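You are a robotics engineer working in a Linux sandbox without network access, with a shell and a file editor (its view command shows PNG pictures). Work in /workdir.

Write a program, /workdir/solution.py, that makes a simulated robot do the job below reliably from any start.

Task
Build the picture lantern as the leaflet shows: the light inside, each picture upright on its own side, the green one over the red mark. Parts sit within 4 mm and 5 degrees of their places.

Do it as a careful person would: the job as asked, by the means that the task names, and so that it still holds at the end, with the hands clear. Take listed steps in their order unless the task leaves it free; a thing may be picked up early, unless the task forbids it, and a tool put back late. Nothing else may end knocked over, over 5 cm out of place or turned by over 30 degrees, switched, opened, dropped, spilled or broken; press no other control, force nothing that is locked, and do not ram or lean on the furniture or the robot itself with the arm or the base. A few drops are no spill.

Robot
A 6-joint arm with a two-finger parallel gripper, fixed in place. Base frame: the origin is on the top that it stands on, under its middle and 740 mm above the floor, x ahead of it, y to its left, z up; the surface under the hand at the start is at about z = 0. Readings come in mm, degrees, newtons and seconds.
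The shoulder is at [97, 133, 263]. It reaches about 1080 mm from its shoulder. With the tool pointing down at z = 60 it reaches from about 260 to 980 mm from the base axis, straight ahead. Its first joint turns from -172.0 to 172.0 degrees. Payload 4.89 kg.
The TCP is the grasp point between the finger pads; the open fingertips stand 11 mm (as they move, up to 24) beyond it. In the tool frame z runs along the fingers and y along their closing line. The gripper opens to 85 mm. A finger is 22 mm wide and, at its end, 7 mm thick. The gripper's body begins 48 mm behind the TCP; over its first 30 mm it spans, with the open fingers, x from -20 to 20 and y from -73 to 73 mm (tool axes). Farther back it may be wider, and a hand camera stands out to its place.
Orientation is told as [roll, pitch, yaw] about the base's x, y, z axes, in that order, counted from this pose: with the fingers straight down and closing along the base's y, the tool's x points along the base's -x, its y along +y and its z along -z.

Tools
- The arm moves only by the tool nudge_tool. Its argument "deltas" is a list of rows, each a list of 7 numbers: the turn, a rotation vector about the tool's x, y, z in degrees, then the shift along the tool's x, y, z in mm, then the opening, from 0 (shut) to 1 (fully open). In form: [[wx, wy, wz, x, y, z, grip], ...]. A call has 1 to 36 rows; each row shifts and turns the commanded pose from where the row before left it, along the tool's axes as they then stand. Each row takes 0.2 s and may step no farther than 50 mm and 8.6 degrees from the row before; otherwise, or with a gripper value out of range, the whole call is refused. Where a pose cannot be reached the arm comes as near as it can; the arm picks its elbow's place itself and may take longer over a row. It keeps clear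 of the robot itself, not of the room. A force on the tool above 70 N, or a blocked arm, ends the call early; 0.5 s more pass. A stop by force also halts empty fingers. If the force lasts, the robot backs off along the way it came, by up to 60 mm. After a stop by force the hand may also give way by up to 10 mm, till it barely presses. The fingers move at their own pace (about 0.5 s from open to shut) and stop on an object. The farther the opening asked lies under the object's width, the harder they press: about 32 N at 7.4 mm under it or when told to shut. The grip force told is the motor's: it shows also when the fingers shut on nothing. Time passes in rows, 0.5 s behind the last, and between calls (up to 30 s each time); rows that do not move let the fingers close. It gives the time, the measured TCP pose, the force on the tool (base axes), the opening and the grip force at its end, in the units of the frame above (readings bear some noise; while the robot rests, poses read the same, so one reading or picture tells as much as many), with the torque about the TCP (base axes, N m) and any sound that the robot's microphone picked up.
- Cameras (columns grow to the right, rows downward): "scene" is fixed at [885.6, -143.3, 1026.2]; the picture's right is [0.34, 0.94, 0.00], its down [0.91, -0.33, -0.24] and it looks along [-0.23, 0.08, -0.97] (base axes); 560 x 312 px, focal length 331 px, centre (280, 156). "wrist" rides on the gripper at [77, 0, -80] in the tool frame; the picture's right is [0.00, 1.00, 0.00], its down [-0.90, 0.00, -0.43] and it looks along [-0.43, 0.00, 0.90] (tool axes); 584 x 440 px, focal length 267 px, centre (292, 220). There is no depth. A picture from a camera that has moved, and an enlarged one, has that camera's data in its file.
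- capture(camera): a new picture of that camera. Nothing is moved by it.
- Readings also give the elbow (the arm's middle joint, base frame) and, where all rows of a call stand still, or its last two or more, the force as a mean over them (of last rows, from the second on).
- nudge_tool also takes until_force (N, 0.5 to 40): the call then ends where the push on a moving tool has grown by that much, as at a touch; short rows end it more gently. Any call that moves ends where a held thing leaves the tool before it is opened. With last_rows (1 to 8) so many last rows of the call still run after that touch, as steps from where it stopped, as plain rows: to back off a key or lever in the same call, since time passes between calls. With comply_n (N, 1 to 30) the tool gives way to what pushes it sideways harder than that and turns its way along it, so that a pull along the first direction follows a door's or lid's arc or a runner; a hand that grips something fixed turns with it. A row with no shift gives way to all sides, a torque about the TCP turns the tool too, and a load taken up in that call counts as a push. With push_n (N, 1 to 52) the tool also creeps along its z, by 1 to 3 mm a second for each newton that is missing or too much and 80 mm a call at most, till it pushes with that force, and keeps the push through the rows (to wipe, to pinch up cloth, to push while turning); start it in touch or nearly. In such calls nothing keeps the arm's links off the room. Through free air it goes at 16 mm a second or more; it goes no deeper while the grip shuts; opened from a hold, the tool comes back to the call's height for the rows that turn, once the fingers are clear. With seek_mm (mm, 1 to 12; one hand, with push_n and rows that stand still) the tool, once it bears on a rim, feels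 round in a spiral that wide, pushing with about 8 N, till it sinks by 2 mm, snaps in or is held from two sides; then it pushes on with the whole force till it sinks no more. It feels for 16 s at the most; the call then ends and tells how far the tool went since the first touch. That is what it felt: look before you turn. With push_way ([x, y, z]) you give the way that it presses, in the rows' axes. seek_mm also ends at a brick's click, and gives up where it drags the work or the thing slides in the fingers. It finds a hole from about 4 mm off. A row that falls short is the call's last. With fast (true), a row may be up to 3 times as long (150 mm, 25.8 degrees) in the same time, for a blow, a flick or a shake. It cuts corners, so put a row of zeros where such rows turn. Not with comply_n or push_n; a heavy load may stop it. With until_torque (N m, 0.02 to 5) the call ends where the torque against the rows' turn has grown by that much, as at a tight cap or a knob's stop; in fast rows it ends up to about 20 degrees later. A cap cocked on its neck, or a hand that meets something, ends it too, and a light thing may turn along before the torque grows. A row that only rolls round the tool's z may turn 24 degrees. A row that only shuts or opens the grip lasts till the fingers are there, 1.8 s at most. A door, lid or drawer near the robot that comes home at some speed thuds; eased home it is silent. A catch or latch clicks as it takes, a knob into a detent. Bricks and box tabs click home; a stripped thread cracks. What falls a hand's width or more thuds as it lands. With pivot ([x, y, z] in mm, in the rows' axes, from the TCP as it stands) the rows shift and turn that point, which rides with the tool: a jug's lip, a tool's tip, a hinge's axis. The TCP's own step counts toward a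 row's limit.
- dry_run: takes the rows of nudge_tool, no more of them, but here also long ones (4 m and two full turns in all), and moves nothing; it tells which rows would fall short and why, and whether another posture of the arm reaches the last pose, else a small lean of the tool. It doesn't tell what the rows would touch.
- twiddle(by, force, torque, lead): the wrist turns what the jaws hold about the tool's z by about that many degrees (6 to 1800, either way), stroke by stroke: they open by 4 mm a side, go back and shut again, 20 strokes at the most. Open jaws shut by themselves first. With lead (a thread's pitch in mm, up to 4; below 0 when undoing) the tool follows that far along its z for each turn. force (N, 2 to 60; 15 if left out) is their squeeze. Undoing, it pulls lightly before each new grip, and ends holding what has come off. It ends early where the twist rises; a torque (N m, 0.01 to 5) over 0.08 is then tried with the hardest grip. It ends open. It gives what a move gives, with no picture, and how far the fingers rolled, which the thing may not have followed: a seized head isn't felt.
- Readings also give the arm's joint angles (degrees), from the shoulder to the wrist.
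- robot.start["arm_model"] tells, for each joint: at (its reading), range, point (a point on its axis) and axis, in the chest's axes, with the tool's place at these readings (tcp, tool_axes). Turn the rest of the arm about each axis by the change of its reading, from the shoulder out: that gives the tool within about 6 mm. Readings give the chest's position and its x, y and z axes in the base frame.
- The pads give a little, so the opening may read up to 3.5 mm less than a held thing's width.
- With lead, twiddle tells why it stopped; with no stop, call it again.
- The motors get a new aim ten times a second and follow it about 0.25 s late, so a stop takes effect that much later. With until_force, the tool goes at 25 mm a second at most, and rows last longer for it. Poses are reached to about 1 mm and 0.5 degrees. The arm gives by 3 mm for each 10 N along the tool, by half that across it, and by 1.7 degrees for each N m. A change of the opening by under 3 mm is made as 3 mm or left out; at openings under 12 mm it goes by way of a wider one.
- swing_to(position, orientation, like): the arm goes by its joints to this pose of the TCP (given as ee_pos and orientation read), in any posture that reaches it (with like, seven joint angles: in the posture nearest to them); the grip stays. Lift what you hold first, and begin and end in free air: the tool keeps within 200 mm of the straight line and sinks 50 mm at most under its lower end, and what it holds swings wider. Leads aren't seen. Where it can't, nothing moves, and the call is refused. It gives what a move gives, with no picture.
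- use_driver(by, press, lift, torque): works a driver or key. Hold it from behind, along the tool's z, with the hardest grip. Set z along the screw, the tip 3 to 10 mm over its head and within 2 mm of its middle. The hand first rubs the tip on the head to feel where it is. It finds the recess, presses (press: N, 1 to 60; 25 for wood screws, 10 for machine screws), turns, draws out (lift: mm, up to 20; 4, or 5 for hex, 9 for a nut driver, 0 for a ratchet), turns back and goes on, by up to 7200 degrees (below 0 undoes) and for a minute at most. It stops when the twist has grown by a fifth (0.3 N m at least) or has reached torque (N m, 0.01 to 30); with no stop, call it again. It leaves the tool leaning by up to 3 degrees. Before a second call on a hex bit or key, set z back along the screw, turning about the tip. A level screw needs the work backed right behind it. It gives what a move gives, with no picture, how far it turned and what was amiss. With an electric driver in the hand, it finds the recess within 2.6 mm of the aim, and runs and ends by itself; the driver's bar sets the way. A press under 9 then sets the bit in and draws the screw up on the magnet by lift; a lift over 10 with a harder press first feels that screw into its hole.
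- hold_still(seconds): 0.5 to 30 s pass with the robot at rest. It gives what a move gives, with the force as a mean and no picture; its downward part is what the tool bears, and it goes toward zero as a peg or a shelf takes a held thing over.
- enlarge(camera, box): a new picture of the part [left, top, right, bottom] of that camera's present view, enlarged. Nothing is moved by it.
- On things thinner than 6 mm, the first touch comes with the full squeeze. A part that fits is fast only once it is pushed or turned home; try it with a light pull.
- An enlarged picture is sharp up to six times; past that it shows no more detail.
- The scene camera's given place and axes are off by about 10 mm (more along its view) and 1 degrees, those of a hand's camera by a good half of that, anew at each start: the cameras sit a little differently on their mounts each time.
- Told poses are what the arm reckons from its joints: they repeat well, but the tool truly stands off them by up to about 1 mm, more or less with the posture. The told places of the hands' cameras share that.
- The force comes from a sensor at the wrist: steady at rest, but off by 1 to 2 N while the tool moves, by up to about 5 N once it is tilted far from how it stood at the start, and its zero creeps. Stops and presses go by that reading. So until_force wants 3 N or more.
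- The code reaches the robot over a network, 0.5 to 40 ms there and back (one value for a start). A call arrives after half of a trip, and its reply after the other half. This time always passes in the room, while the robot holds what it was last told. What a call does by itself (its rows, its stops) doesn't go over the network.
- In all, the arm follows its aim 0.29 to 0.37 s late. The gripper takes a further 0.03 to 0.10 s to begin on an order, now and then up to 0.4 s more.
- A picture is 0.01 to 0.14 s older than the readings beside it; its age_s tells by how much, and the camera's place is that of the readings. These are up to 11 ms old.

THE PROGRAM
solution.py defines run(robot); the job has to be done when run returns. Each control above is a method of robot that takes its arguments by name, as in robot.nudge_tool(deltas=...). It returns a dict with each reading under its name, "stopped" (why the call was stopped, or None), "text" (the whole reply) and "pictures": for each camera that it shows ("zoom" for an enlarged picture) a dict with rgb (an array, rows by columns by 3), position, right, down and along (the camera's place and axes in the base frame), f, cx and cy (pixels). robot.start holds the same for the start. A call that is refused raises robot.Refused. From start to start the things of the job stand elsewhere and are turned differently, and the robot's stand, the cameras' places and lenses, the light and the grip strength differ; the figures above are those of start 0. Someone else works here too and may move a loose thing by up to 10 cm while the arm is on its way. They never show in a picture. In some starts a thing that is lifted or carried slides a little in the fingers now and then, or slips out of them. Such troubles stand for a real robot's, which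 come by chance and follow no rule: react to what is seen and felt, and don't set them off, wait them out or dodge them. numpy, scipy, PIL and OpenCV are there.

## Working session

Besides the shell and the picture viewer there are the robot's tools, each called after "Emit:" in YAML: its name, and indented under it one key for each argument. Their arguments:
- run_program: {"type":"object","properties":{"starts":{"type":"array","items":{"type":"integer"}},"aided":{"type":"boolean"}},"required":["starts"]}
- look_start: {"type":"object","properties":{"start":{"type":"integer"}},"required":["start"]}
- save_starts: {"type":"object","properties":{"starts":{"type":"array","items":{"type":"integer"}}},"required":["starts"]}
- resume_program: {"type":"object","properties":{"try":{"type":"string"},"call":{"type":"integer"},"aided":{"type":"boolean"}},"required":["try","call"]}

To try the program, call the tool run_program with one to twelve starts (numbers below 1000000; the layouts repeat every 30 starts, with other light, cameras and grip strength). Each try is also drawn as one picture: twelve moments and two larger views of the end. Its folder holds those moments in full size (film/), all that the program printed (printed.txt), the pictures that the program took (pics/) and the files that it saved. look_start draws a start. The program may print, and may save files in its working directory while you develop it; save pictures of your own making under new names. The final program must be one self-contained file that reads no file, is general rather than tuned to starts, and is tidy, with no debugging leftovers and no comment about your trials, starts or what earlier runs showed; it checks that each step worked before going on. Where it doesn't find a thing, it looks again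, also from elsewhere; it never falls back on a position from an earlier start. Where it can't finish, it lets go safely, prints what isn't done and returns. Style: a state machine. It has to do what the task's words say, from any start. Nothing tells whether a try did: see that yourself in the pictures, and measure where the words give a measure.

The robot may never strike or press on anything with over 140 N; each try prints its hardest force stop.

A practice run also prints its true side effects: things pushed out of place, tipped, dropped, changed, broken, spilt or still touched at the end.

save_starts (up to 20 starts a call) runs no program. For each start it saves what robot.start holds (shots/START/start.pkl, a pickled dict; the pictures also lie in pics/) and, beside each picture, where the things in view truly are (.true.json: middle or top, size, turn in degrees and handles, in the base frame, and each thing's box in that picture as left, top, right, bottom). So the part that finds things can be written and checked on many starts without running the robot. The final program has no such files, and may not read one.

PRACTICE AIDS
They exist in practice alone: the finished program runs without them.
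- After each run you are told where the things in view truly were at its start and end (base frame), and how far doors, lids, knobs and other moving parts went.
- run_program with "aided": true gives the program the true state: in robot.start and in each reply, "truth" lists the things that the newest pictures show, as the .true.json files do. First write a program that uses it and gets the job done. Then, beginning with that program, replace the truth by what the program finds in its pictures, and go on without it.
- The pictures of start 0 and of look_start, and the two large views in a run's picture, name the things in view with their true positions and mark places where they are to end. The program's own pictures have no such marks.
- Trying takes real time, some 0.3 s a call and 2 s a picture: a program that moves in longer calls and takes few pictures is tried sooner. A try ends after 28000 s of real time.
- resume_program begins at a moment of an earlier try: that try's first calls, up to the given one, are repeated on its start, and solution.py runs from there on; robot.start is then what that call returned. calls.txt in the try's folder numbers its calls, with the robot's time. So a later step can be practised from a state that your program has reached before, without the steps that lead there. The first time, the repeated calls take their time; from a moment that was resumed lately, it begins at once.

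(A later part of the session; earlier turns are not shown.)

View /workdir/dev/m.png

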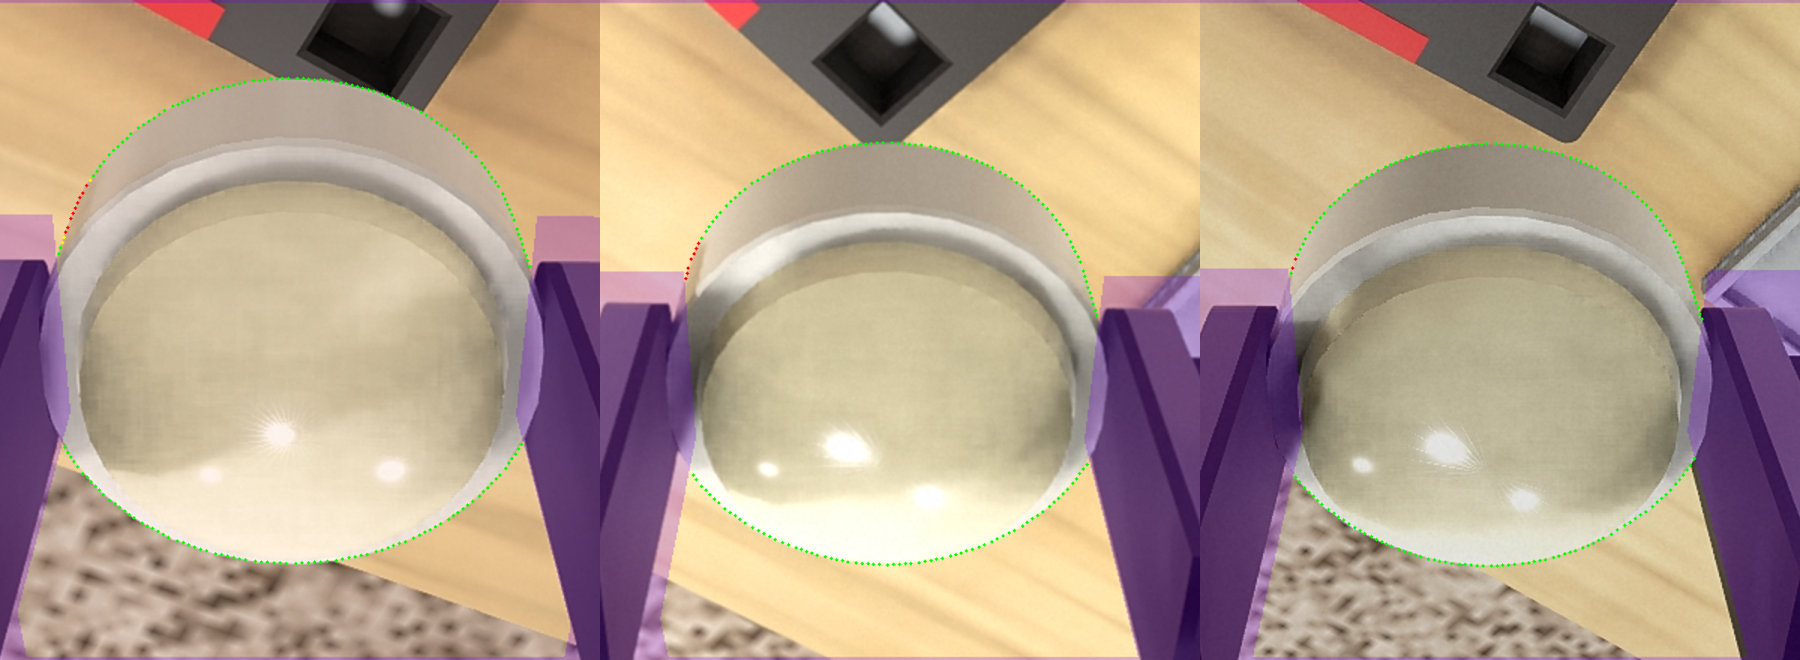

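```bash
cd /workdir && ls && wc -l src/*.py && cat src/a_head.py src/b_arm.py
```

```text
__pycache__
dev
pics
runs
shots
solution.py
src
start0
  113 src/a_head.py
  148 src/b_arm.py
  355 src/c_vision.py
  105 src/d_things.py
  505 src/f_task.py
 1226 total
"""Builds the picture lantern: light, four posts, four pictures, roof.

Lengths are in mm and angles in degrees. Poses are 4 x 4 matrices.
"""
import copy
import itertools
from collections import Counter
from dataclasses import dataclass, replace
from enum import Enum, auto

import cv2
import numpy as np
from scipy.ndimage import gaussian_filter1d, maximum_filter1d
from scipy.optimize import linear_sum_assignment
from scipy.spatial.transform import Rotation

X, Y, Z = np.eye(3)
FINGERS_DOWN = np.diag([-1.0, 1.0, -1.0, 1.0])
FULL_OPENING = 85.0


class Trouble(Exception):
    """A step did not work out."""


# ---------------------------------------------------------------- geometry

def pose(at=(0, 0, 0), yaw=0.0, pitch=0.0, roll=0.0):
    result = np.eye(4)
    result[:3, :3] = Rotation.from_euler('ZYX', [yaw, pitch, roll], degrees=True).as_matrix()
    result[:3, 3] = at
    return result


def hand_pose(at, yaw, pitch=0.0, roll=0.0):
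    return pose(at, yaw, pitch, roll) @ FINGERS_DOWN


def screw(values):
    """The pose made of a shift and a rotation vector."""
    result = np.eye(4)
    result[:3, :3] = cv2.Rodrigues(np.radians(np.asarray(values[3:6], float)))[0]
    result[:3, 3] = values[:3]
    return result


def unscrew(frame):
    return np.r_[frame[:3, 3], Rotation.from_matrix(frame[:3, :3]).as_rotvec(degrees=True)]


def inverse(frame):
    return np.linalg.inv(frame)


def carry(frame, points):
    return np.asarray(points) @ frame[:3, :3].T + frame[:3, 3]


def shifted(frame, by):
    result = frame.copy()
    result[:3, 3] += by
    return result


def lifted(frame, height):
    return shifted(frame, Z * (height - frame[2, 3]))


def place_of(frame):
    return frame[:3, 3].copy()


def yaw_of(frame):
    return np.degrees(np.arctan2(frame[1, 0], frame[0, 0]))


def tilt_of(frame):
    return np.degrees(np.arccos(np.clip(frame[2, 2], -1, 1)))


def heading(angle):
    return np.array([np.cos(np.radians(angle)), np.sin(np.radians(angle)), 0.0])


def bearing(vector):
    return np.degrees(np.arctan2(vector[1], vector[0]))


def nearest(angle, to, period=360.0):
    return to + (angle - to + period / 2) % period - period / 2


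def at_height(point, height):
    return np.array([point[0], point[1], height], float)


def upright(frame, height=0.0):
    return pose(at_height(place_of(frame), height), yaw_of(frame))


def length(vector):
    return float(np.linalg.norm(vector))


def grid(*axes):
    return np.stack(np.meshgrid(*axes, indexing='ij'), -1).reshape(-1, len(axes)).astype(float)


def span(reach, step):
    count = int(np.ceil(reach / step))
    return np.arange(-count, count + 1) * float(step)


# --------------------------------------------------------------------- arm

class Arm:
    """Moves the tool to poses in the base frame and keeps the newest readings."""

    ROW_TIME = 0.2
    ROWS_PER_CALL = 36
    TURN_PER_ROW = 7.5
    MOST_TWIST = 165.0
    TOOL_LENGTH = 242.0
    WRIST_OFFSET = 100.0
    STRETCH = 808.0  # of upper arm and forearm, with the elbow still a little bent

    def __init__(self, robot):
        self.robot = robot
        points = np.array(robot.start['arm_model']['point'], float)
        axes = np.array(robot.start['arm_model']['axis'], float)
        self.shoulder = points[0] + robot.start['chest position']
        self.sideways = (points[-1] - points[0]) @ axes[1]
        self.take(robot.start)
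        self.aim = self.pose.copy()
        self.asked_opening = FULL_OPENING

    def take(self, reply):
        roll, pitch, yaw = reply['orientation']
        self.pose = hand_pose(reply['ee_pos'], yaw, pitch, roll)
        self.opening = reply['opening']
        self.force = np.array(reply['force'], float)
        self.text = reply['text']
        self.stopped = reply['stopped']

    @property
    def place(self):
        return place_of(self.pose)

    @property
    def frame(self):
        return self.pose

    def swing(self, tool):
        """The first joint's angle with the tool at this pose."""
        wrist = carry(tool, -self.TOOL_LENGTH * Z) - self.shoulder
        return bearing(wrist) - np.degrees(np.arcsin(min(1.0, self.sideways / length(wrist[:2]))))

    def angles(self, tool):
        """Yaw, pitch and roll; the yaw is counted so that the wrist stays within its range."""
        angles = Rotation.from_matrix((tool @ FINGERS_DOWN)[:3, :3]).as_euler('ZYX', degrees=True)
        angles[0] = nearest(angles[0], self.swing(tool))
        return angles

    def twist(self, tool):
        """How far the wrist is turned from the middle of its range."""
        return abs(self.angles(tool)[0] - self.swing(tool))

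    def drawn_in(self, tool):
        """The pose, moved towards the shoulder as far as it takes to reach it."""
        wrist = carry(tool, -self.TOOL_LENGTH * Z) - self.shoulder
        limit = np.hypot(np.sqrt(self.STRETCH ** 2 - wrist[2] ** 2) + self.WRIST_OFFSET, self.sideways)
        return shifted(tool, -heading(bearing(wrist)) * max(0, length(wrist[:2]) - limit))

    def path(self, start, goal, speed):
        first, last = self.angles(start), self.angles(goal)
        way = place_of(goal) - place_of(start)
        turn = max(length(last - first), length(unscrew(inverse(start) @ goal)[3:]))
        count = max(1, int(np.ceil(max(length(way) / (speed * self.ROW_TIME), turn / self.TURN_PER_ROW))))
        weights = np.ones(count)
        if count > 1 and speed > 60:
            weights = np.r_[0.5, np.ones(count - 1), 0.5]
        return [hand_pose(place_of(start) + share * way, *(first + share * (last - first)))
                for share in np.cumsum(weights) / weights.sum()]

    def rows(self, poses):
        steps = [unscrew(inverse(before) @ after) for before, after in zip([self.aim] + poses, poses)]
        return [[float(v) for v in (*step[3:], *step[:3], self.asked_opening / FULL_OPENING)] for step in steps]

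    def send(self, poses, **options):
        """Runs one call through these poses; tells whether it ran to its end."""
        start = self.aim
        self.take(self.robot.nudge_tool(deltas=self.rows(poses), **options))
        miss = unscrew(inverse(poses[-1]) @ self.pose)
        if self.stopped and "on the row's line" in self.stopped:
            way = place_of(poses[-1]) - place_of(start)
            self.aim = shifted(start, way * ((self.place - place_of(start)) @ way) / max(way @ way, 1e-9))
        elif self.stopped or 'out of reach' in self.text or length(miss[:3]) > 12 or length(miss[3:]) > 3:
            self.aim = self.pose.copy()
        else:
            free = length(self.force) < 3.5
            self.aim = poses[-1] @ screw(miss * (0.15 if free else 0.0))
            return True
        return False

    def reaches(self, *goals):
        """Whether the arm can go by way of these poses."""
        if max(map(self.twist, goals)) > self.MOST_TWIST:
            return False
        poses = []
        for start, goal in zip((self.aim,) + goals, goals):
            poses += self.path(start, goal, 500)[::-6][::-1]
        try:
            return 'every row is in reach' in self.robot.dry_run(deltas=self.rows(poses))['text']
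        except self.robot.Refused:
            return False

    def move(self, *goals, speed=200.0):
        """Goes through free air by way of these poses, and comes to rest."""
        poses = []
        for start, goal in zip((self.aim,) + goals, goals):
            poses += self.path(start, goal, speed)
        poses.append(goals[-1])
        for first in range(0, len(poses), self.ROWS_PER_CALL):
            if not self.send(poses[first:first + self.ROWS_PER_CALL]):
                raise Trouble('a move ended early (%s)' % (self.stopped or 'out of reach'))

    def route(self, goal, height):
        """The way up to a clear height, across, and down to the goal."""
        if length((place_of(goal) - self.place)[:2]) < 25 and length(self.angles(goal) - self.angles(self.aim)) < 15:
            return [goal]
        return [self.drawn_in(lifted(end, height)) for end in (self.aim, goal) if end[2, 3] < height - 1] + [goal]

    def travel(self, goal, height, speed=200.0):
        self.move(*self.route(goal, height), speed=speed)

    def shift(self, by, speed=100.0):
        self.move(shifted(self.aim, by), speed=speed)

    def rise(self, height, speed=150.0):
        if self.aim[2, 3] < height - 1:
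            self.move(self.drawn_in(lifted(self.aim, height)), speed=speed)

    def feel(self, by, force, speed=20.0):
        """Goes straight on until it meets this force; tells whether it met it."""
        poses = self.path(self.aim, shifted(self.aim, by), speed)
        for first in range(0, len(poses), self.ROWS_PER_CALL):
            if not self.send(poses[first:first + self.ROWS_PER_CALL], until_force=force):
                if self.stopped and 'as much as was asked' in self.stopped:
                    return True
                raise Trouble('a move ended early (%s)' % (self.stopped or 'out of reach'))
        return False

    def descend(self, goal, point, height, force, speed=20.0):
        """Feels its way to this height over the goal, steering a point of the tool onto the goal's plumb line."""
        return self.feel(carry(goal, point) + Z * height - carry(self.pose, point), force, speed)

    def set_opening(self, opening):
        self.asked_opening = float(np.clip(opening, 0, FULL_OPENING))
        self.send([self.aim])
```

```bash
cd /workdir && cat src/c_vision.py
```

```text
# ------------------------------------------------------------------ vision

# Weights of red, green and blue in which a thing stands out from what lies around it.
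DARK, BLACK, RED, GREY, WHITE = np.array([[-1.5, 0, 0.75], [-0.5, -0.5, 0], [1, -1, 0], [-1, 0, 1], [0, 0, 1]],
                                         np.float32)


def block(half_x, half_y, low, high):
    return grid((-half_x, half_x), (-half_y, half_y), (low, high))


def circle(radius, height, count=36):
    return np.array([at_height(radius * heading(angle), height) for angle in np.arange(count) * 360 / count])


def border(half_x, half_y, height, margin=0.0, count=4):
    """Points along a rectangle's sides, set out from them by the margin."""
    shares = np.linspace(-0.75, 0.75, count)
    return np.vstack([grid((-half_x - margin, half_x + margin), shares * half_y, (height,)),
                      grid(shares * half_x, (-half_y - margin, half_y + margin), (height,))])


def fingertip_reach(opening):
    return float(np.interp(opening, (20, 50, 70, FULL_OPENING), (25, 21, 16, 11)))


def hand_solids(opening, margin=0.0):
    """Convex pieces that cover the gripper, in the tool frame."""
    inner, tip = opening / 2 - margin, fingertip_reach(opening) + margin
    solids = [block(38, 45, -100, -62 + margin)]
    for side in (-1, 1):
        pad = grid((-12, 12), (inner, opening / 2 + 9 + margin), (tip, tip - 40))
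        links = np.vstack([grid((-14, 14), (inner + 5, opening / 2 + 21 + margin), (tip - 18,)),
                           grid((-20, 20), (inner + 2, opening / 2 + 33 + margin), (tip - 44,)),
                           grid((-20, 20), (5, 75), (-65,))])
        solids += [pad * (1, side, 1), links * (1, side, 1)]
    return solids


def falling(profiles, blur):
    """How steeply half-pixel profiles fall, to the pixel."""
    return -2 * gaussian_filter1d(profiles, 2 * blur, axis=1, order=1, mode='nearest')


@dataclass
class Shape:
    """A convex body, with the tones that show its edges.

    To be searched for, it needs pairs of points on and beside it, which differ by the contrast in its tone.
    The lower edges of a sunk shape are not to be trusted.
    """
    corners: np.ndarray
    edge_tones: tuple
    tone: np.ndarray = None
    inner: np.ndarray = None
    outer: np.ndarray = None
    contrast: float = 0.4
    period: float = 90.0
    sunk: bool = False
    side_points: int = 1
    grooved: bool = False
    offset: tuple = (0, 0, 0)
    bulk: np.ndarray = None

    def __post_init__(self):
        if self.bulk is None:
            self.bulk = self.corners

    def above(self, height):
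        """What shows of the shape when it stands this deep in something."""
        return replace(self, corners=np.maximum(self.corners, (-np.inf, -np.inf, height)), sunk=True)


@dataclass
class Match:
    """A fitted pose, the share of its outline that was in view, and the share of that which lay on an edge.

    The merit ranks it among others.
    """
    frame: np.ndarray
    seen: float
    support: float
    merit: float

    def holds(self, support=0.6, seen=0.4):
        return self.support >= support and self.seen >= seen


class View:
    """A picture with its camera and a mask of the pixels that nothing known hides."""

    def __init__(self, picture, mount=np.eye(4)):
        self.rgb = picture['rgb'].astype(np.float32)
        self.told = pose(picture['position'])
        axes = np.column_stack([picture[name] for name in ('right', 'down', 'along')])
        self.told[:3, :3] = Rotation.from_matrix(axes).as_matrix()
        self.camera = self.told @ mount
        self.focal = picture['f']
        self.centre = np.array([picture['cx'], picture['cy']]) - 0.5
        self.free = np.pad(np.ones(np.subtract(self.rgb.shape[:2], 4), np.uint8), 2)

    def project(self, points, camera=None):
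        local = carry(inverse(self.camera if camera is None else camera), points)
        return self.centre + self.focal * local[..., :2] / np.maximum(local[..., 2:], 1.0)

    def behind(self, solids):
        """The same view with these convex things masked."""
        other = copy.copy(self)
        other.free = self.free.copy()
        for solid in solids:
            hull = cv2.convexHull(np.int32(np.clip(self.project(solid), -30000, 30000)))
            cv2.fillConvexPoly(other.free, hull, 0)
        return other

    def pick(self, image, pixels):
        rows = np.clip(np.rint(pixels[..., 1]), 0, image.shape[0] - 1).astype(np.intp)
        columns = np.clip(np.rint(pixels[..., 0]), 0, image.shape[1] - 1).astype(np.intp)
        return image[rows, columns]

    def shows(self, points):
        return self.pick(self.free, self.project(points)) > 0

    def colours(self, points):
        """Logarithmic colours, whose differences don't depend on exposure or cast."""
        return np.log(self.pick(cv2.blur(self.rgb, (3, 3)), self.project(points)) + 8)

    def scores(self, shape, frame, shifts):
        """From -1 to 1: how well the shape stands out at this pose, for each shift of it."""
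        image = np.log(cv2.blur(self.rgb, (3, 3)) + 8) @ shape.tone
        image[self.free == 0] = np.nan
        inner, outer = (self.pick(image, self.project(carry(frame, points) + shifts[:, None]))
                        for points in (shape.inner, shape.outer))
        votes = np.clip((inner - outer) / shape.contrast, -1, 1)
        return np.nansum(votes, 1) / np.maximum(np.isfinite(votes).sum(1), 0.7 * len(shape.inner))

    def search(self, shape, around, reach, step, yaws, count=3):
        """The best distinct poses of a shape within reach of a point, each with its score."""
        shifts = grid(span(reach, step), span(reach, step), (0,))
        shifts = shifts[np.linalg.norm(shifts, axis=1) <= reach + step / 2]
        table = np.array([self.scores(shape, pose(around, yaw), shifts) for yaw in yaws])
        found = []
        for _ in range(count):
            near_best = np.argwhere(table >= table.max() - 0.02)
            turn, index = np.unravel_index(table.argmax(), table.shape)
            ties = near_best[np.linalg.norm(shifts[near_best[:, 1]] - shifts[index], axis=1) < 3 * step]
            yaw = np.mean(nearest(np.asarray(yaws)[ties[:, 0]], yaws[turn], shape.period))
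            found.append((table.max(), pose(around + shifts[ties[:, 1]].mean(0), yaw)))
            table[:, np.linalg.norm(shifts - shifts[index], axis=1) < 4 * step] = -1
        return found

    def outline(self, shape, frame):
        """Points of the shape along its silhouette, with their outward directions in the picture."""
        pixels = self.project(carry(frame, shape.corners + shape.offset))
        ring = cv2.convexHull(np.float32(pixels), returnPoints=False).ravel()
        low = shape.corners[:, 2] < shape.corners[:, 2].min() + 0.1
        points, normals = [], []
        for first, second in zip(ring, np.roll(ring, -1)):
            side = pixels[second] - pixels[first]
            if (shape.sunk and low[first] and low[second]) or length(side) < 1:
                continue
            normal = np.array([side[1], -side[0]]) / length(side)
            normal *= np.sign(normal @ (pixels[first] - pixels.mean(0)))
            count = int(np.clip(length(side) / 4, shape.side_points, 24))
            for share in 0.04 + 0.92 * (np.arange(count) + 0.5) / count:
                points.append(shape.corners[first] + share * (shape.corners[second] - shape.corners[first]))
                normals.append(normal)
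        points, normals = np.reshape(points, (-1, 3)), np.reshape(normals, (-1, 2))
        if shape.grooved:
            aside = np.abs(points[:, :2]).min(1)
            points[aside < 1.7, :2] = np.clip(points[aside < 1.7, :2], -5, 5)
            plain = (aside < 1.7) | (aside > 4)
            points, normals = points[plain], normals[plain]
        return points + shape.offset, normals

    def trace(self, shape, frame, reach):
        """Looks across the silhouette, up to reach pixels, for the shape's edge."""
        points, normals = self.outline(shape, frame)
        pixels = self.project(carry(frame, points))
        offsets = span(reach + 8, 0.5)
        across = pixels[:, None] + normals[:, None] * offsets[:, None]
        along = (normals[:, ::-1] * (1, -1))[:, None]
        profile = np.mean([cv2.remap(self.rgb, np.float32(across + side * along), None, cv2.INTER_LINEAR,
                                     borderMode=cv2.BORDER_REPLICATE) for side in (-1, 0, 1)], 0)
        tones = np.transpose(shape.edge_tones)
        fall = falling(profile @ tones, 1)
        relative = np.log(profile + 10) @ tones
        sharpness = maximum_filter1d(falling(relative, 1) - falling(relative, 3.5), 7, axis=1)
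        peaks = (fall >= np.roll(fall, 1, 1)) & (fall > np.roll(fall, -1, 1)) & (fall > 2) & (sharpness > 0.015)
        peaks &= ((np.abs(offsets) <= reach) & (self.pick(self.free, across) > 0))[..., None]
        merit = np.where(peaks, sharpness * np.exp(-(offsets[:, None] / reach) ** 2), 0)
        step, tone = merit.max(2).argmax(1), merit.max(1).argmax(1)
        before, peak, after = (fall[np.arange(len(points)), step + by, tone] for by in (-1, 0, 1))
        offset = offsets[step] + 0.25 * (before - after) / np.minimum(before - 2 * peak + after, -1e-6)
        shown = self.pick(self.free, pixels) > 0
        found = shown & peaks.any((1, 2))
        edge = pixels + normals * offset[:, None]
        facing = np.rint(np.arctan2(*normals.T) * 2 / np.pi).astype(int) % 4
        return Edges(self, points[found], edge[found], normals[found], facing[found],
                     np.bincount(facing[shown], minlength=4), len(points))

    def scale_at(self, frame):
        """Pixels to the mm."""
        return self.focal / length(place_of(frame) - place_of(self.camera))


@dataclass
class Edges:
    """Points of a shape and the edge pixels found for them in one view.

    facing tells to which of the picture's four sides each is turned; shown counts the points in view by side.
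    """
    view: View
    points: np.ndarray
    pixels: np.ndarray
    normals: np.ndarray
    facing: np.ndarray
    shown: np.ndarray
    total: int

    def misses(self, frame, camera=None):
        return ((self.view.project(carry(frame, self.points), camera) - self.pixels) * self.normals).sum(1)


def judge(traced, frame, slack):
    """The Match for a pose; the outline's short sides weigh about as much as its long ones."""
    shown = sum(edges.shown for edges in traced)
    facing = np.concatenate([edges.facing for edges in traced])
    misses = np.concatenate([edges.misses(frame) for edges in traced]) / slack
    weights = (np.minimum(shown, 8) / np.maximum(shown, 1))[facing] / max(np.minimum(shown, 8).sum(), 1)
    seen = shown.sum() / max(sum(edges.total for edges in traced), 1)
    return Match(frame, seen, support=weights @ (np.abs(misses) < 1), merit=weights @ (1 / (1 + 4 * misses ** 2)))


def narrowing(first, last):
    """Search ranges that shrink from the first to the last."""
    return np.geomspace(max(first, last), last, 2 + int(np.log2(max(first / last, 1)) * 1.5))


def robust_solution(misses, values, reach):
    """The values, each of which is expected within 1 of zero, that leave the most misses small."""
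    scale = max(0.6, reach / 4)
    steps = np.eye(len(values))
    for _ in range(6):
        miss = misses(values)
        slopes = np.column_stack([(misses(values + 1e-3 * step) - miss) / 1e-3 for step in steps])
        weighted = slopes.T / (scale ** 2 + miss ** 2) / 4
        values = values - np.linalg.solve(weighted @ slopes + steps, weighted @ miss + values)
    return values


def fit(sights, guess, spread, error, pivot=None):
    """Fits a pose to the edges in pairs of a view and a shape.

    spread gives the freedom of its three shifts and three turns about the pivot, error how far off
    the outline may lie at first.
    """
    pivot = guess if pivot is None else pivot
    spread, rest = np.asarray(spread, float), inverse(pivot) @ guess
    free = np.eye(6)[spread > 0] * spread

    def frame_for(values):
        return pivot @ screw(values @ free) @ rest

    def misses(values):
        frame = frame_for(values)
        return np.concatenate([edges.misses(frame) for edges in traced])

    values = np.zeros(len(free))
    scale = max(view.scale_at(guess @ pose(shape.corners.mean(0))) for view, shape in sights)
    slack = max(1.5, 0.6 * scale)
    for reach in narrowing(error * scale, 1.6 * slack):
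        traced = [view.trace(shape, frame_for(values), reach) for view, shape in sights]
        values = robust_solution(misses, values, reach)
    match = judge(traced, frame_for(values), slack)
    return replace(match, merit=match.merit - 0.01 * values @ values)


def best(matches):
    return max(matches, key=lambda match: match.merit)


def spot(view, shape, around, reach, step, spread, yaws=None, count=3):
    """The matches of a shape within reach of a point, the best first."""
    if yaws is None:
        yaws = np.arange(0, shape.period, np.degrees(1.5 * step / np.abs(shape.corners[:, :2]).max()))
    ranked = []
    for score, guess in view.search(shape, around, reach, step, yaws, count):
        if score > 0.5:
            match = fit([(view, shape)], guess, spread, 1.5 * step)
            score = view.scores(shape, match.frame, np.zeros((1, 3)))[0]
            if score > 0.5 and match.holds(0.7):
                ranked.append((-score - match.support, len(ranked), match))
    return [match for *_, match in sorted(ranked)]


def calibrate(views, shape, frames):
    """How the camera sits on its mount, from several views of one thing that stands on the table.

    frames holds the thing's pose as each view shows it. Gives the mount and the thing's Match.
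    """
    free = np.diag([8, 8, 8, 1, 1, 1, 20, 20, 0, 0, 0, 5.0])
    free = free[free.any(1)]
    traced = [view.trace(shape, frame, 4) for view, frame in zip(views, frames)]

    def unpack(values):
        return screw((values @ free)[:6]), upright(frames[0]) @ screw((values @ free)[6:])

    def misses(values):
        mount, frame = unpack(values)
        return np.concatenate([edges.misses(frame, edges.view.told @ mount) for edges in traced])

    values = np.zeros(len(free))
    for reach in (40, 10, 4, 2.5):
        values = robust_solution(misses, values, reach)
        mount, frame = unpack(values)
        for view in views:
            view.camera = view.told @ mount
        if reach <= 10:
            traced = [view.trace(shape, frame, 4) for view in views]
    return mount, min((judge([edges], frame, 2) for edges in traced), key=lambda match: match.support)


class Eye:
    """The wrist camera."""

    def __init__(self, robot, arm):
        self.robot, self.arm = robot, arm
        self.whole = View(robot.start['pictures']['wrist'])
        self.seat = inverse(arm.pose) @ self.whole.told
        self.mount = np.eye(4)
        self.doubt = 14.0

    def viewpoint(self, target, yaw, distance, pitch=0.0, slant=15.0):
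        """The tool pose from which the camera sees the target this far off, clear of the fingers."""
        tool = hand_pose((0, 0, 0), yaw, pitch)
        sight = distance * np.array([-np.sin(np.radians(slant)), 0, np.cos(np.radians(slant))])
        return shifted(tool, target - carry(tool, place_of(self.seat) + sight))

    def look(self, points=None, room=20.0, masked=True):
        """A new view with the hand masked; it is enlarged on the points, with room around them, if any are given."""
        if points is None:
            picture = self.robot.capture(camera='wrist')['pictures']['wrist']
        else:
            points = np.reshape(points, (-1, 1, 3)) + room * np.vstack([np.eye(3), -np.eye(3)])
            pixels = self.whole.project(points.reshape(-1, 3), self.arm.pose @ self.seat @ self.mount)
            full = np.array(self.whole.rgb.shape[1::-1])
            low, high = np.clip(pixels.min(0), 0, full), np.clip(pixels.max(0), 0, full)
            size = full * np.clip(np.max((high - low) / full), 0.25, 1)
            corner = np.clip((low + high - size) / 2, 0, full - size)
            box = [int(v) for v in (*corner, *(corner + size))]
            picture = self.robot.enlarge(camera='wrist', box=box)['pictures']['zoom']
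        hand = hand_solids(self.arm.opening, self.doubt) if masked else []
        return View(picture, self.mount).behind(carry(self.arm.pose, solid) for solid in hand)
```

```bash
cd /workdir && cat src/d_things.py; cat dev/hooks.py; cat dev/build.sh
```

```text
# ------------------------------------------------------------------ things
# Each thing's frame lies under its middle, at its foot.

def rounded_square(half, radius, heights):
    corner = [(half - radius) * (X + Y) + radius * heading(angle) for angle in (0, 45, 90)]
    return np.vstack([carry(pose(Z * height, yaw), corner) for height in heights for yaw in (0, 90, 180, 270)])


BOARD = pose((0, -20.5, 136), roll=59.3)
BOARD_CORNERS = carry(BOARD, grid((-210, 210), (-150, 150), (0,)))
LEAFLET = Shape(BOARD_CORNERS, (WHITE,), WHITE, carry(BOARD, border(210, 150, 0, -14, 10)),
                carry(BOARD, border(210, 150, 0, 18, 10)), contrast=0.3, period=360,
                bulk=np.vstack([BOARD_CORNERS, grid((-210, 210), (97,), (0,))]))
BASE = Shape(rounded_square(63, 4, (0, 26)), (GREY,), DARK, border(63, 63, 26, -8), border(63, 63, 14, 13),
             contrast=0.8, sunk=True, bulk=block(63, 63, 0, 26))
TRAY = Shape(block(130, 100, 0, 9.5), (GREY,), GREY, border(130, 100, 6, -10, 6), border(130, 100, 4, 12, 6),
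             contrast=0.3, period=180, sunk=True)
LIGHT = Shape(np.vstack([circle(24.6, 17.5), circle(21.3, 22)]), (WHITE, GREY), WHITE,
              circle(15, 22, 12), circle(36, 10, 12), contrast=0.3, period=15,
              bulk=np.vstack([circle(27, 0, 8), circle(25, 24, 8)]))
ROOF = Shape(block(66, 66, 8, 11.5), (RED,), RED, border(66, 66, 16, -10), border(66, 66, 10, 10), contrast=0.7,
             bulk=np.vstack([block(66, 66, 0, 12), grid((-12, 12), (-12, 12), (60,))]))
POST = Shape(np.vstack([block(10, 10, 0, 117), block(9, 9, 117, 120)]), (BLACK,), grooved=True,
             bulk=block(10, 10, 0, 120))
PANEL = Shape(block(39, 1.5, 0, 90), (WHITE, GREY, 0.5 * BLACK), period=180, side_points=6)

TRAY_FLOOR = 4.0
POST_HOLDERS = [pose((x, y, TRAY_FLOOR)) for x in (-95, -37) for y in (-45, 45)]
PANEL_SLOTS = [pose((66, y, TRAY_FLOOR)) for y in (-69, -23, 23, 69)]
RED_MARK = grid((-10, 0, 10), (-59,), (26,))


@dataclass(frozen=True)
class Handling:
    """How a kind of part is taken and seated."""
    width: float  # between the fingers
    opening: float  # to take it and to let it go
    grip: float  # the TCP's height over its foot
    entry: float  # how far it goes into its seat
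    play: float  # how far short of its seat it may be let go


HANDLING = {
    'light': Handling(width=50, opening=72, grip=30, entry=7, play=3),
    'post': Handling(width=20, opening=40, grip=106, entry=20, play=16),
    'picture': Handling(width=3, opening=16, grip=81, entry=100, play=25),
    'roof': Handling(width=24, opening=52, grip=63, entry=8, play=3.5),
}

# The leaflet's steps: name, kind, shape and seat on the base, whose red mark is towards -y.
STEPS = [('light', 'light', LIGHT, pose((0, 0, 26)))]
STEPS += [('post %d' % number, 'post', POST, pose((x, y, 6)))
          for number, (x, y) in enumerate(grid((-45, 45), (45, -45)), 1)]
STEPS += [('%s picture' % colour, 'picture', PANEL, pose(Z * 26, side) @ pose((0, -45, 0)))
          for colour, side in (('blue', 180), ('orange', -90), ('yellow', 90), ('green', 0))]
STEPS += [('roof', 'roof', ROOF, pose((0, 0, 118)))]

HUES = {'blue picture': (-1, 0, 1), 'orange picture': (2, -1, -1), 'yellow picture': (1, 1, -2),
        'green picture': (-1, 2, -1)}


class Thing:
    """Something with a shape; its pose, once known, is kept relative to what bears it."""

    def __init__(self, name, shape):
        self.name, self.shape = name, shape
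        self.local = self.bearer = None

    @property
    def frame(self):
        return self.local if self.bearer is None else self.bearer.frame @ self.local

    @property
    def solid(self):
        return carry(self.frame, self.shape.bulk)

    def put(self, frame, bearer=None):
        self.bearer = bearer
        self.local = frame if bearer is None else inverse(bearer.frame) @ frame


class Part(Thing):
    def __init__(self, name, kind, shape, seat):
        super().__init__(name, shape)
        self.kind, self.handling, self.seat = kind, HANDLING[kind], seat


def cloud(solids):
    """Points that fill the edges and diagonals of convex solids."""
    shares = np.linspace(0, 1, 15)[:, None]
    lines = [first + shares * (second - first) for solid in solids for first, second in itertools.combinations(solid, 2)]
    return np.vstack(lines)


def hand_gap(tool, opening, points):
    """The least distance of these points from the hand and its camera."""
    local = carry(inverse(tool), points)
    local[:, 1] = np.abs(local[:, 1])
    half, tip = opening / 2, fingertip_reach(opening)
    boxes = [((-11, half, -200), (11, half + 8, tip)), ((-14, half, -200), (14, half + 20, tip - 18)),
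             ((-20, 0, -200), (20, half + 32, tip - 42)), ((-40, -73, -200), (40, 73, -48)),
             ((0, -30, -200), (100, 30, -60))]
    return min(np.maximum(np.subtract(low, local), local - high).max(1).min() for low, high in boxes)


# ================= development hooks (not part of the final file) =================
import pickle, zlib, time as _time
_LOG=dict(views=[],fits=[],calls=[]); _NOW=dict(state='',part='',b=None,truth=None); _OUT=open('trace.txt','w')
np.set_printoptions(precision=1,suppress=True,linewidth=200)
def _say(*a): print(*a,file=_OUT,flush=True)
_View_init=View.__init__
def _vi(self,picture,mount=np.eye(4)):
    _View_init(self,picture,mount); self.id=len(_LOG['views']); b=_NOW['b']
    _LOG['views'].append(dict(pic=picture,mount=mount,state=_NOW['state'],part=_NOW['part'],truth=_NOW['truth'],
        tool=b.arm.pose if b else None,opening=b.arm.opening if b else None,doubt=b.eye.doubt if b else None,
        world={t.name:(t.frame,getattr(t.bearer,'name','hand' if t.bearer else None)) for t in ([b.leaflet,b.base,b.tray]+b.parts if b else []) if t.local is not None}))
View.__init__=_vi
_fit=fit
def _name(shape): return next((n for n,v in globals().items() if isinstance(v,Shape) and v.bulk is shape.bulk),'?')
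_QUIET=[0]
def _line(m):
    f=m.info; piv=f['pivot'] if f['pivot'] is not None else f['guess']
    _say('    fit v%d %s seen %.2f sup %.2f mer %.2f d'%(f['view'],f['shape'],m.seen,m.support,m.merit),unscrew(inverse(piv)@m.frame@inverse(f['guess'])@piv),'at',place_of(m.frame),'yaw %.1f tilt %.1f'%(yaw_of(m.frame),tilt_of(m.frame)))
    _LOG['fits'].append(f)
def fit(sights,guess,spread,error,pivot=None):
    m=_fit(sights,guess,spread,error,pivot); view,shape=sights[0]
    m.info=dict(view=view.id,shape=_name(shape),guess=guess,spread=spread,error=error,low=shape.corners[:,2].min(),pivot=pivot,frame=m.frame,seen=m.seen,support=m.support,
        free=zlib.compress(np.packbits(view.free).tobytes()),
        sights=[(v.id,zlib.compress(np.packbits(v.free).tobytes()),dict(vars(sh))) for v,sh in sights])
    if not _QUIET[0] and pivot is None: _line(m)
    return m
_best=best
def best(matches):
    _QUIET[0]+=1; ms=list(matches); _QUIET[0]-=1
    m=_best(ms)
    if not _QUIET[0] and hasattr(m,'info'): _line(m); _say('      merits',' '.join('%.2f'%x.merit for x in ms[:16]))
    return m
class _Spy:
    def __init__(s,r): s.r=r; s.start=r.start; s.Refused=r.Refused; s.n=0
    def __getattr__(s,name):
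        f=getattr(s.r,name)
        def g(**k):
            r=f(**k); s.n+=1
            if 'truth' in r and name in('capture','enlarge'): _NOW['truth']=r['truth']
            if name=='nudge_tool':
                extra=[l for l in r['text'].split('\n') if any(w in l for w in ('heard','leant','reach','left the','slid','slip'))]
                _say('  #%d'%s.n,len(k['deltas']),'rows',k.get('until_force',''),np.array(r['ee_pos']),np.array(r['orientation']),'F',np.array(r['force']),'op',r['opening'],'t %.0f'%r['clock'],(r['stopped'] or '')[:150],' | '.join(extra)[:200])
            if name=='dry_run' and 'every row' not in r['text']: _say('  dry:',r['text'][:200].replace('\n',' '))
            return r
        return g
def _wrap(st):
    f=getattr(Builder,st.name.lower())
    def g(self):
        _NOW['state']=st.name; _NOW['part']=self.part.name if self.part else ''
        _say(st.name,_NOW['part'],'call',self.robot.n)
        try:
            r=f(self)
        except Exception as e:
            _say('  !!',repr(e)); raise
        if st.name=='CALIBRATE': _say('  mount',unscrew(self.eye.mount))
        if st.name=='CARRY' and self.part.bearer is self.arm: _say('  in hand',place_of(self.part.local),'tilt %.1f'%(180-tilt_of(self.part.local)))
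        return r
    setattr(Builder,st.name.lower(),g)
for _st in State:
    if hasattr(Builder,_st.name.lower()): _wrap(_st)
def run(robot):
    t=_time.time()
    b=Builder(_Spy(robot)); _NOW['b']=b
    try: b.run()
    finally:
        for v in _LOG['views']:
            v['pic']=dict(v['pic']); v['pic']['rgb']=cv2.imencode('.png',v['pic']['rgb'])[1]
        pickle.dump(_LOG,open('log.pkl','wb'))
        print('calls',b.robot.n,'pictures',len(_LOG['views']),'real s',round(_time.time()-t))
#!/bin/sh
cd /workdir
if [ "$1" = final ]; then cat src/*.py > solution.py; else cat src/*.py dev/hooks.py $1 > solution.py; fi
python3 -m py_compile solution.py && wc -l solution.py
```

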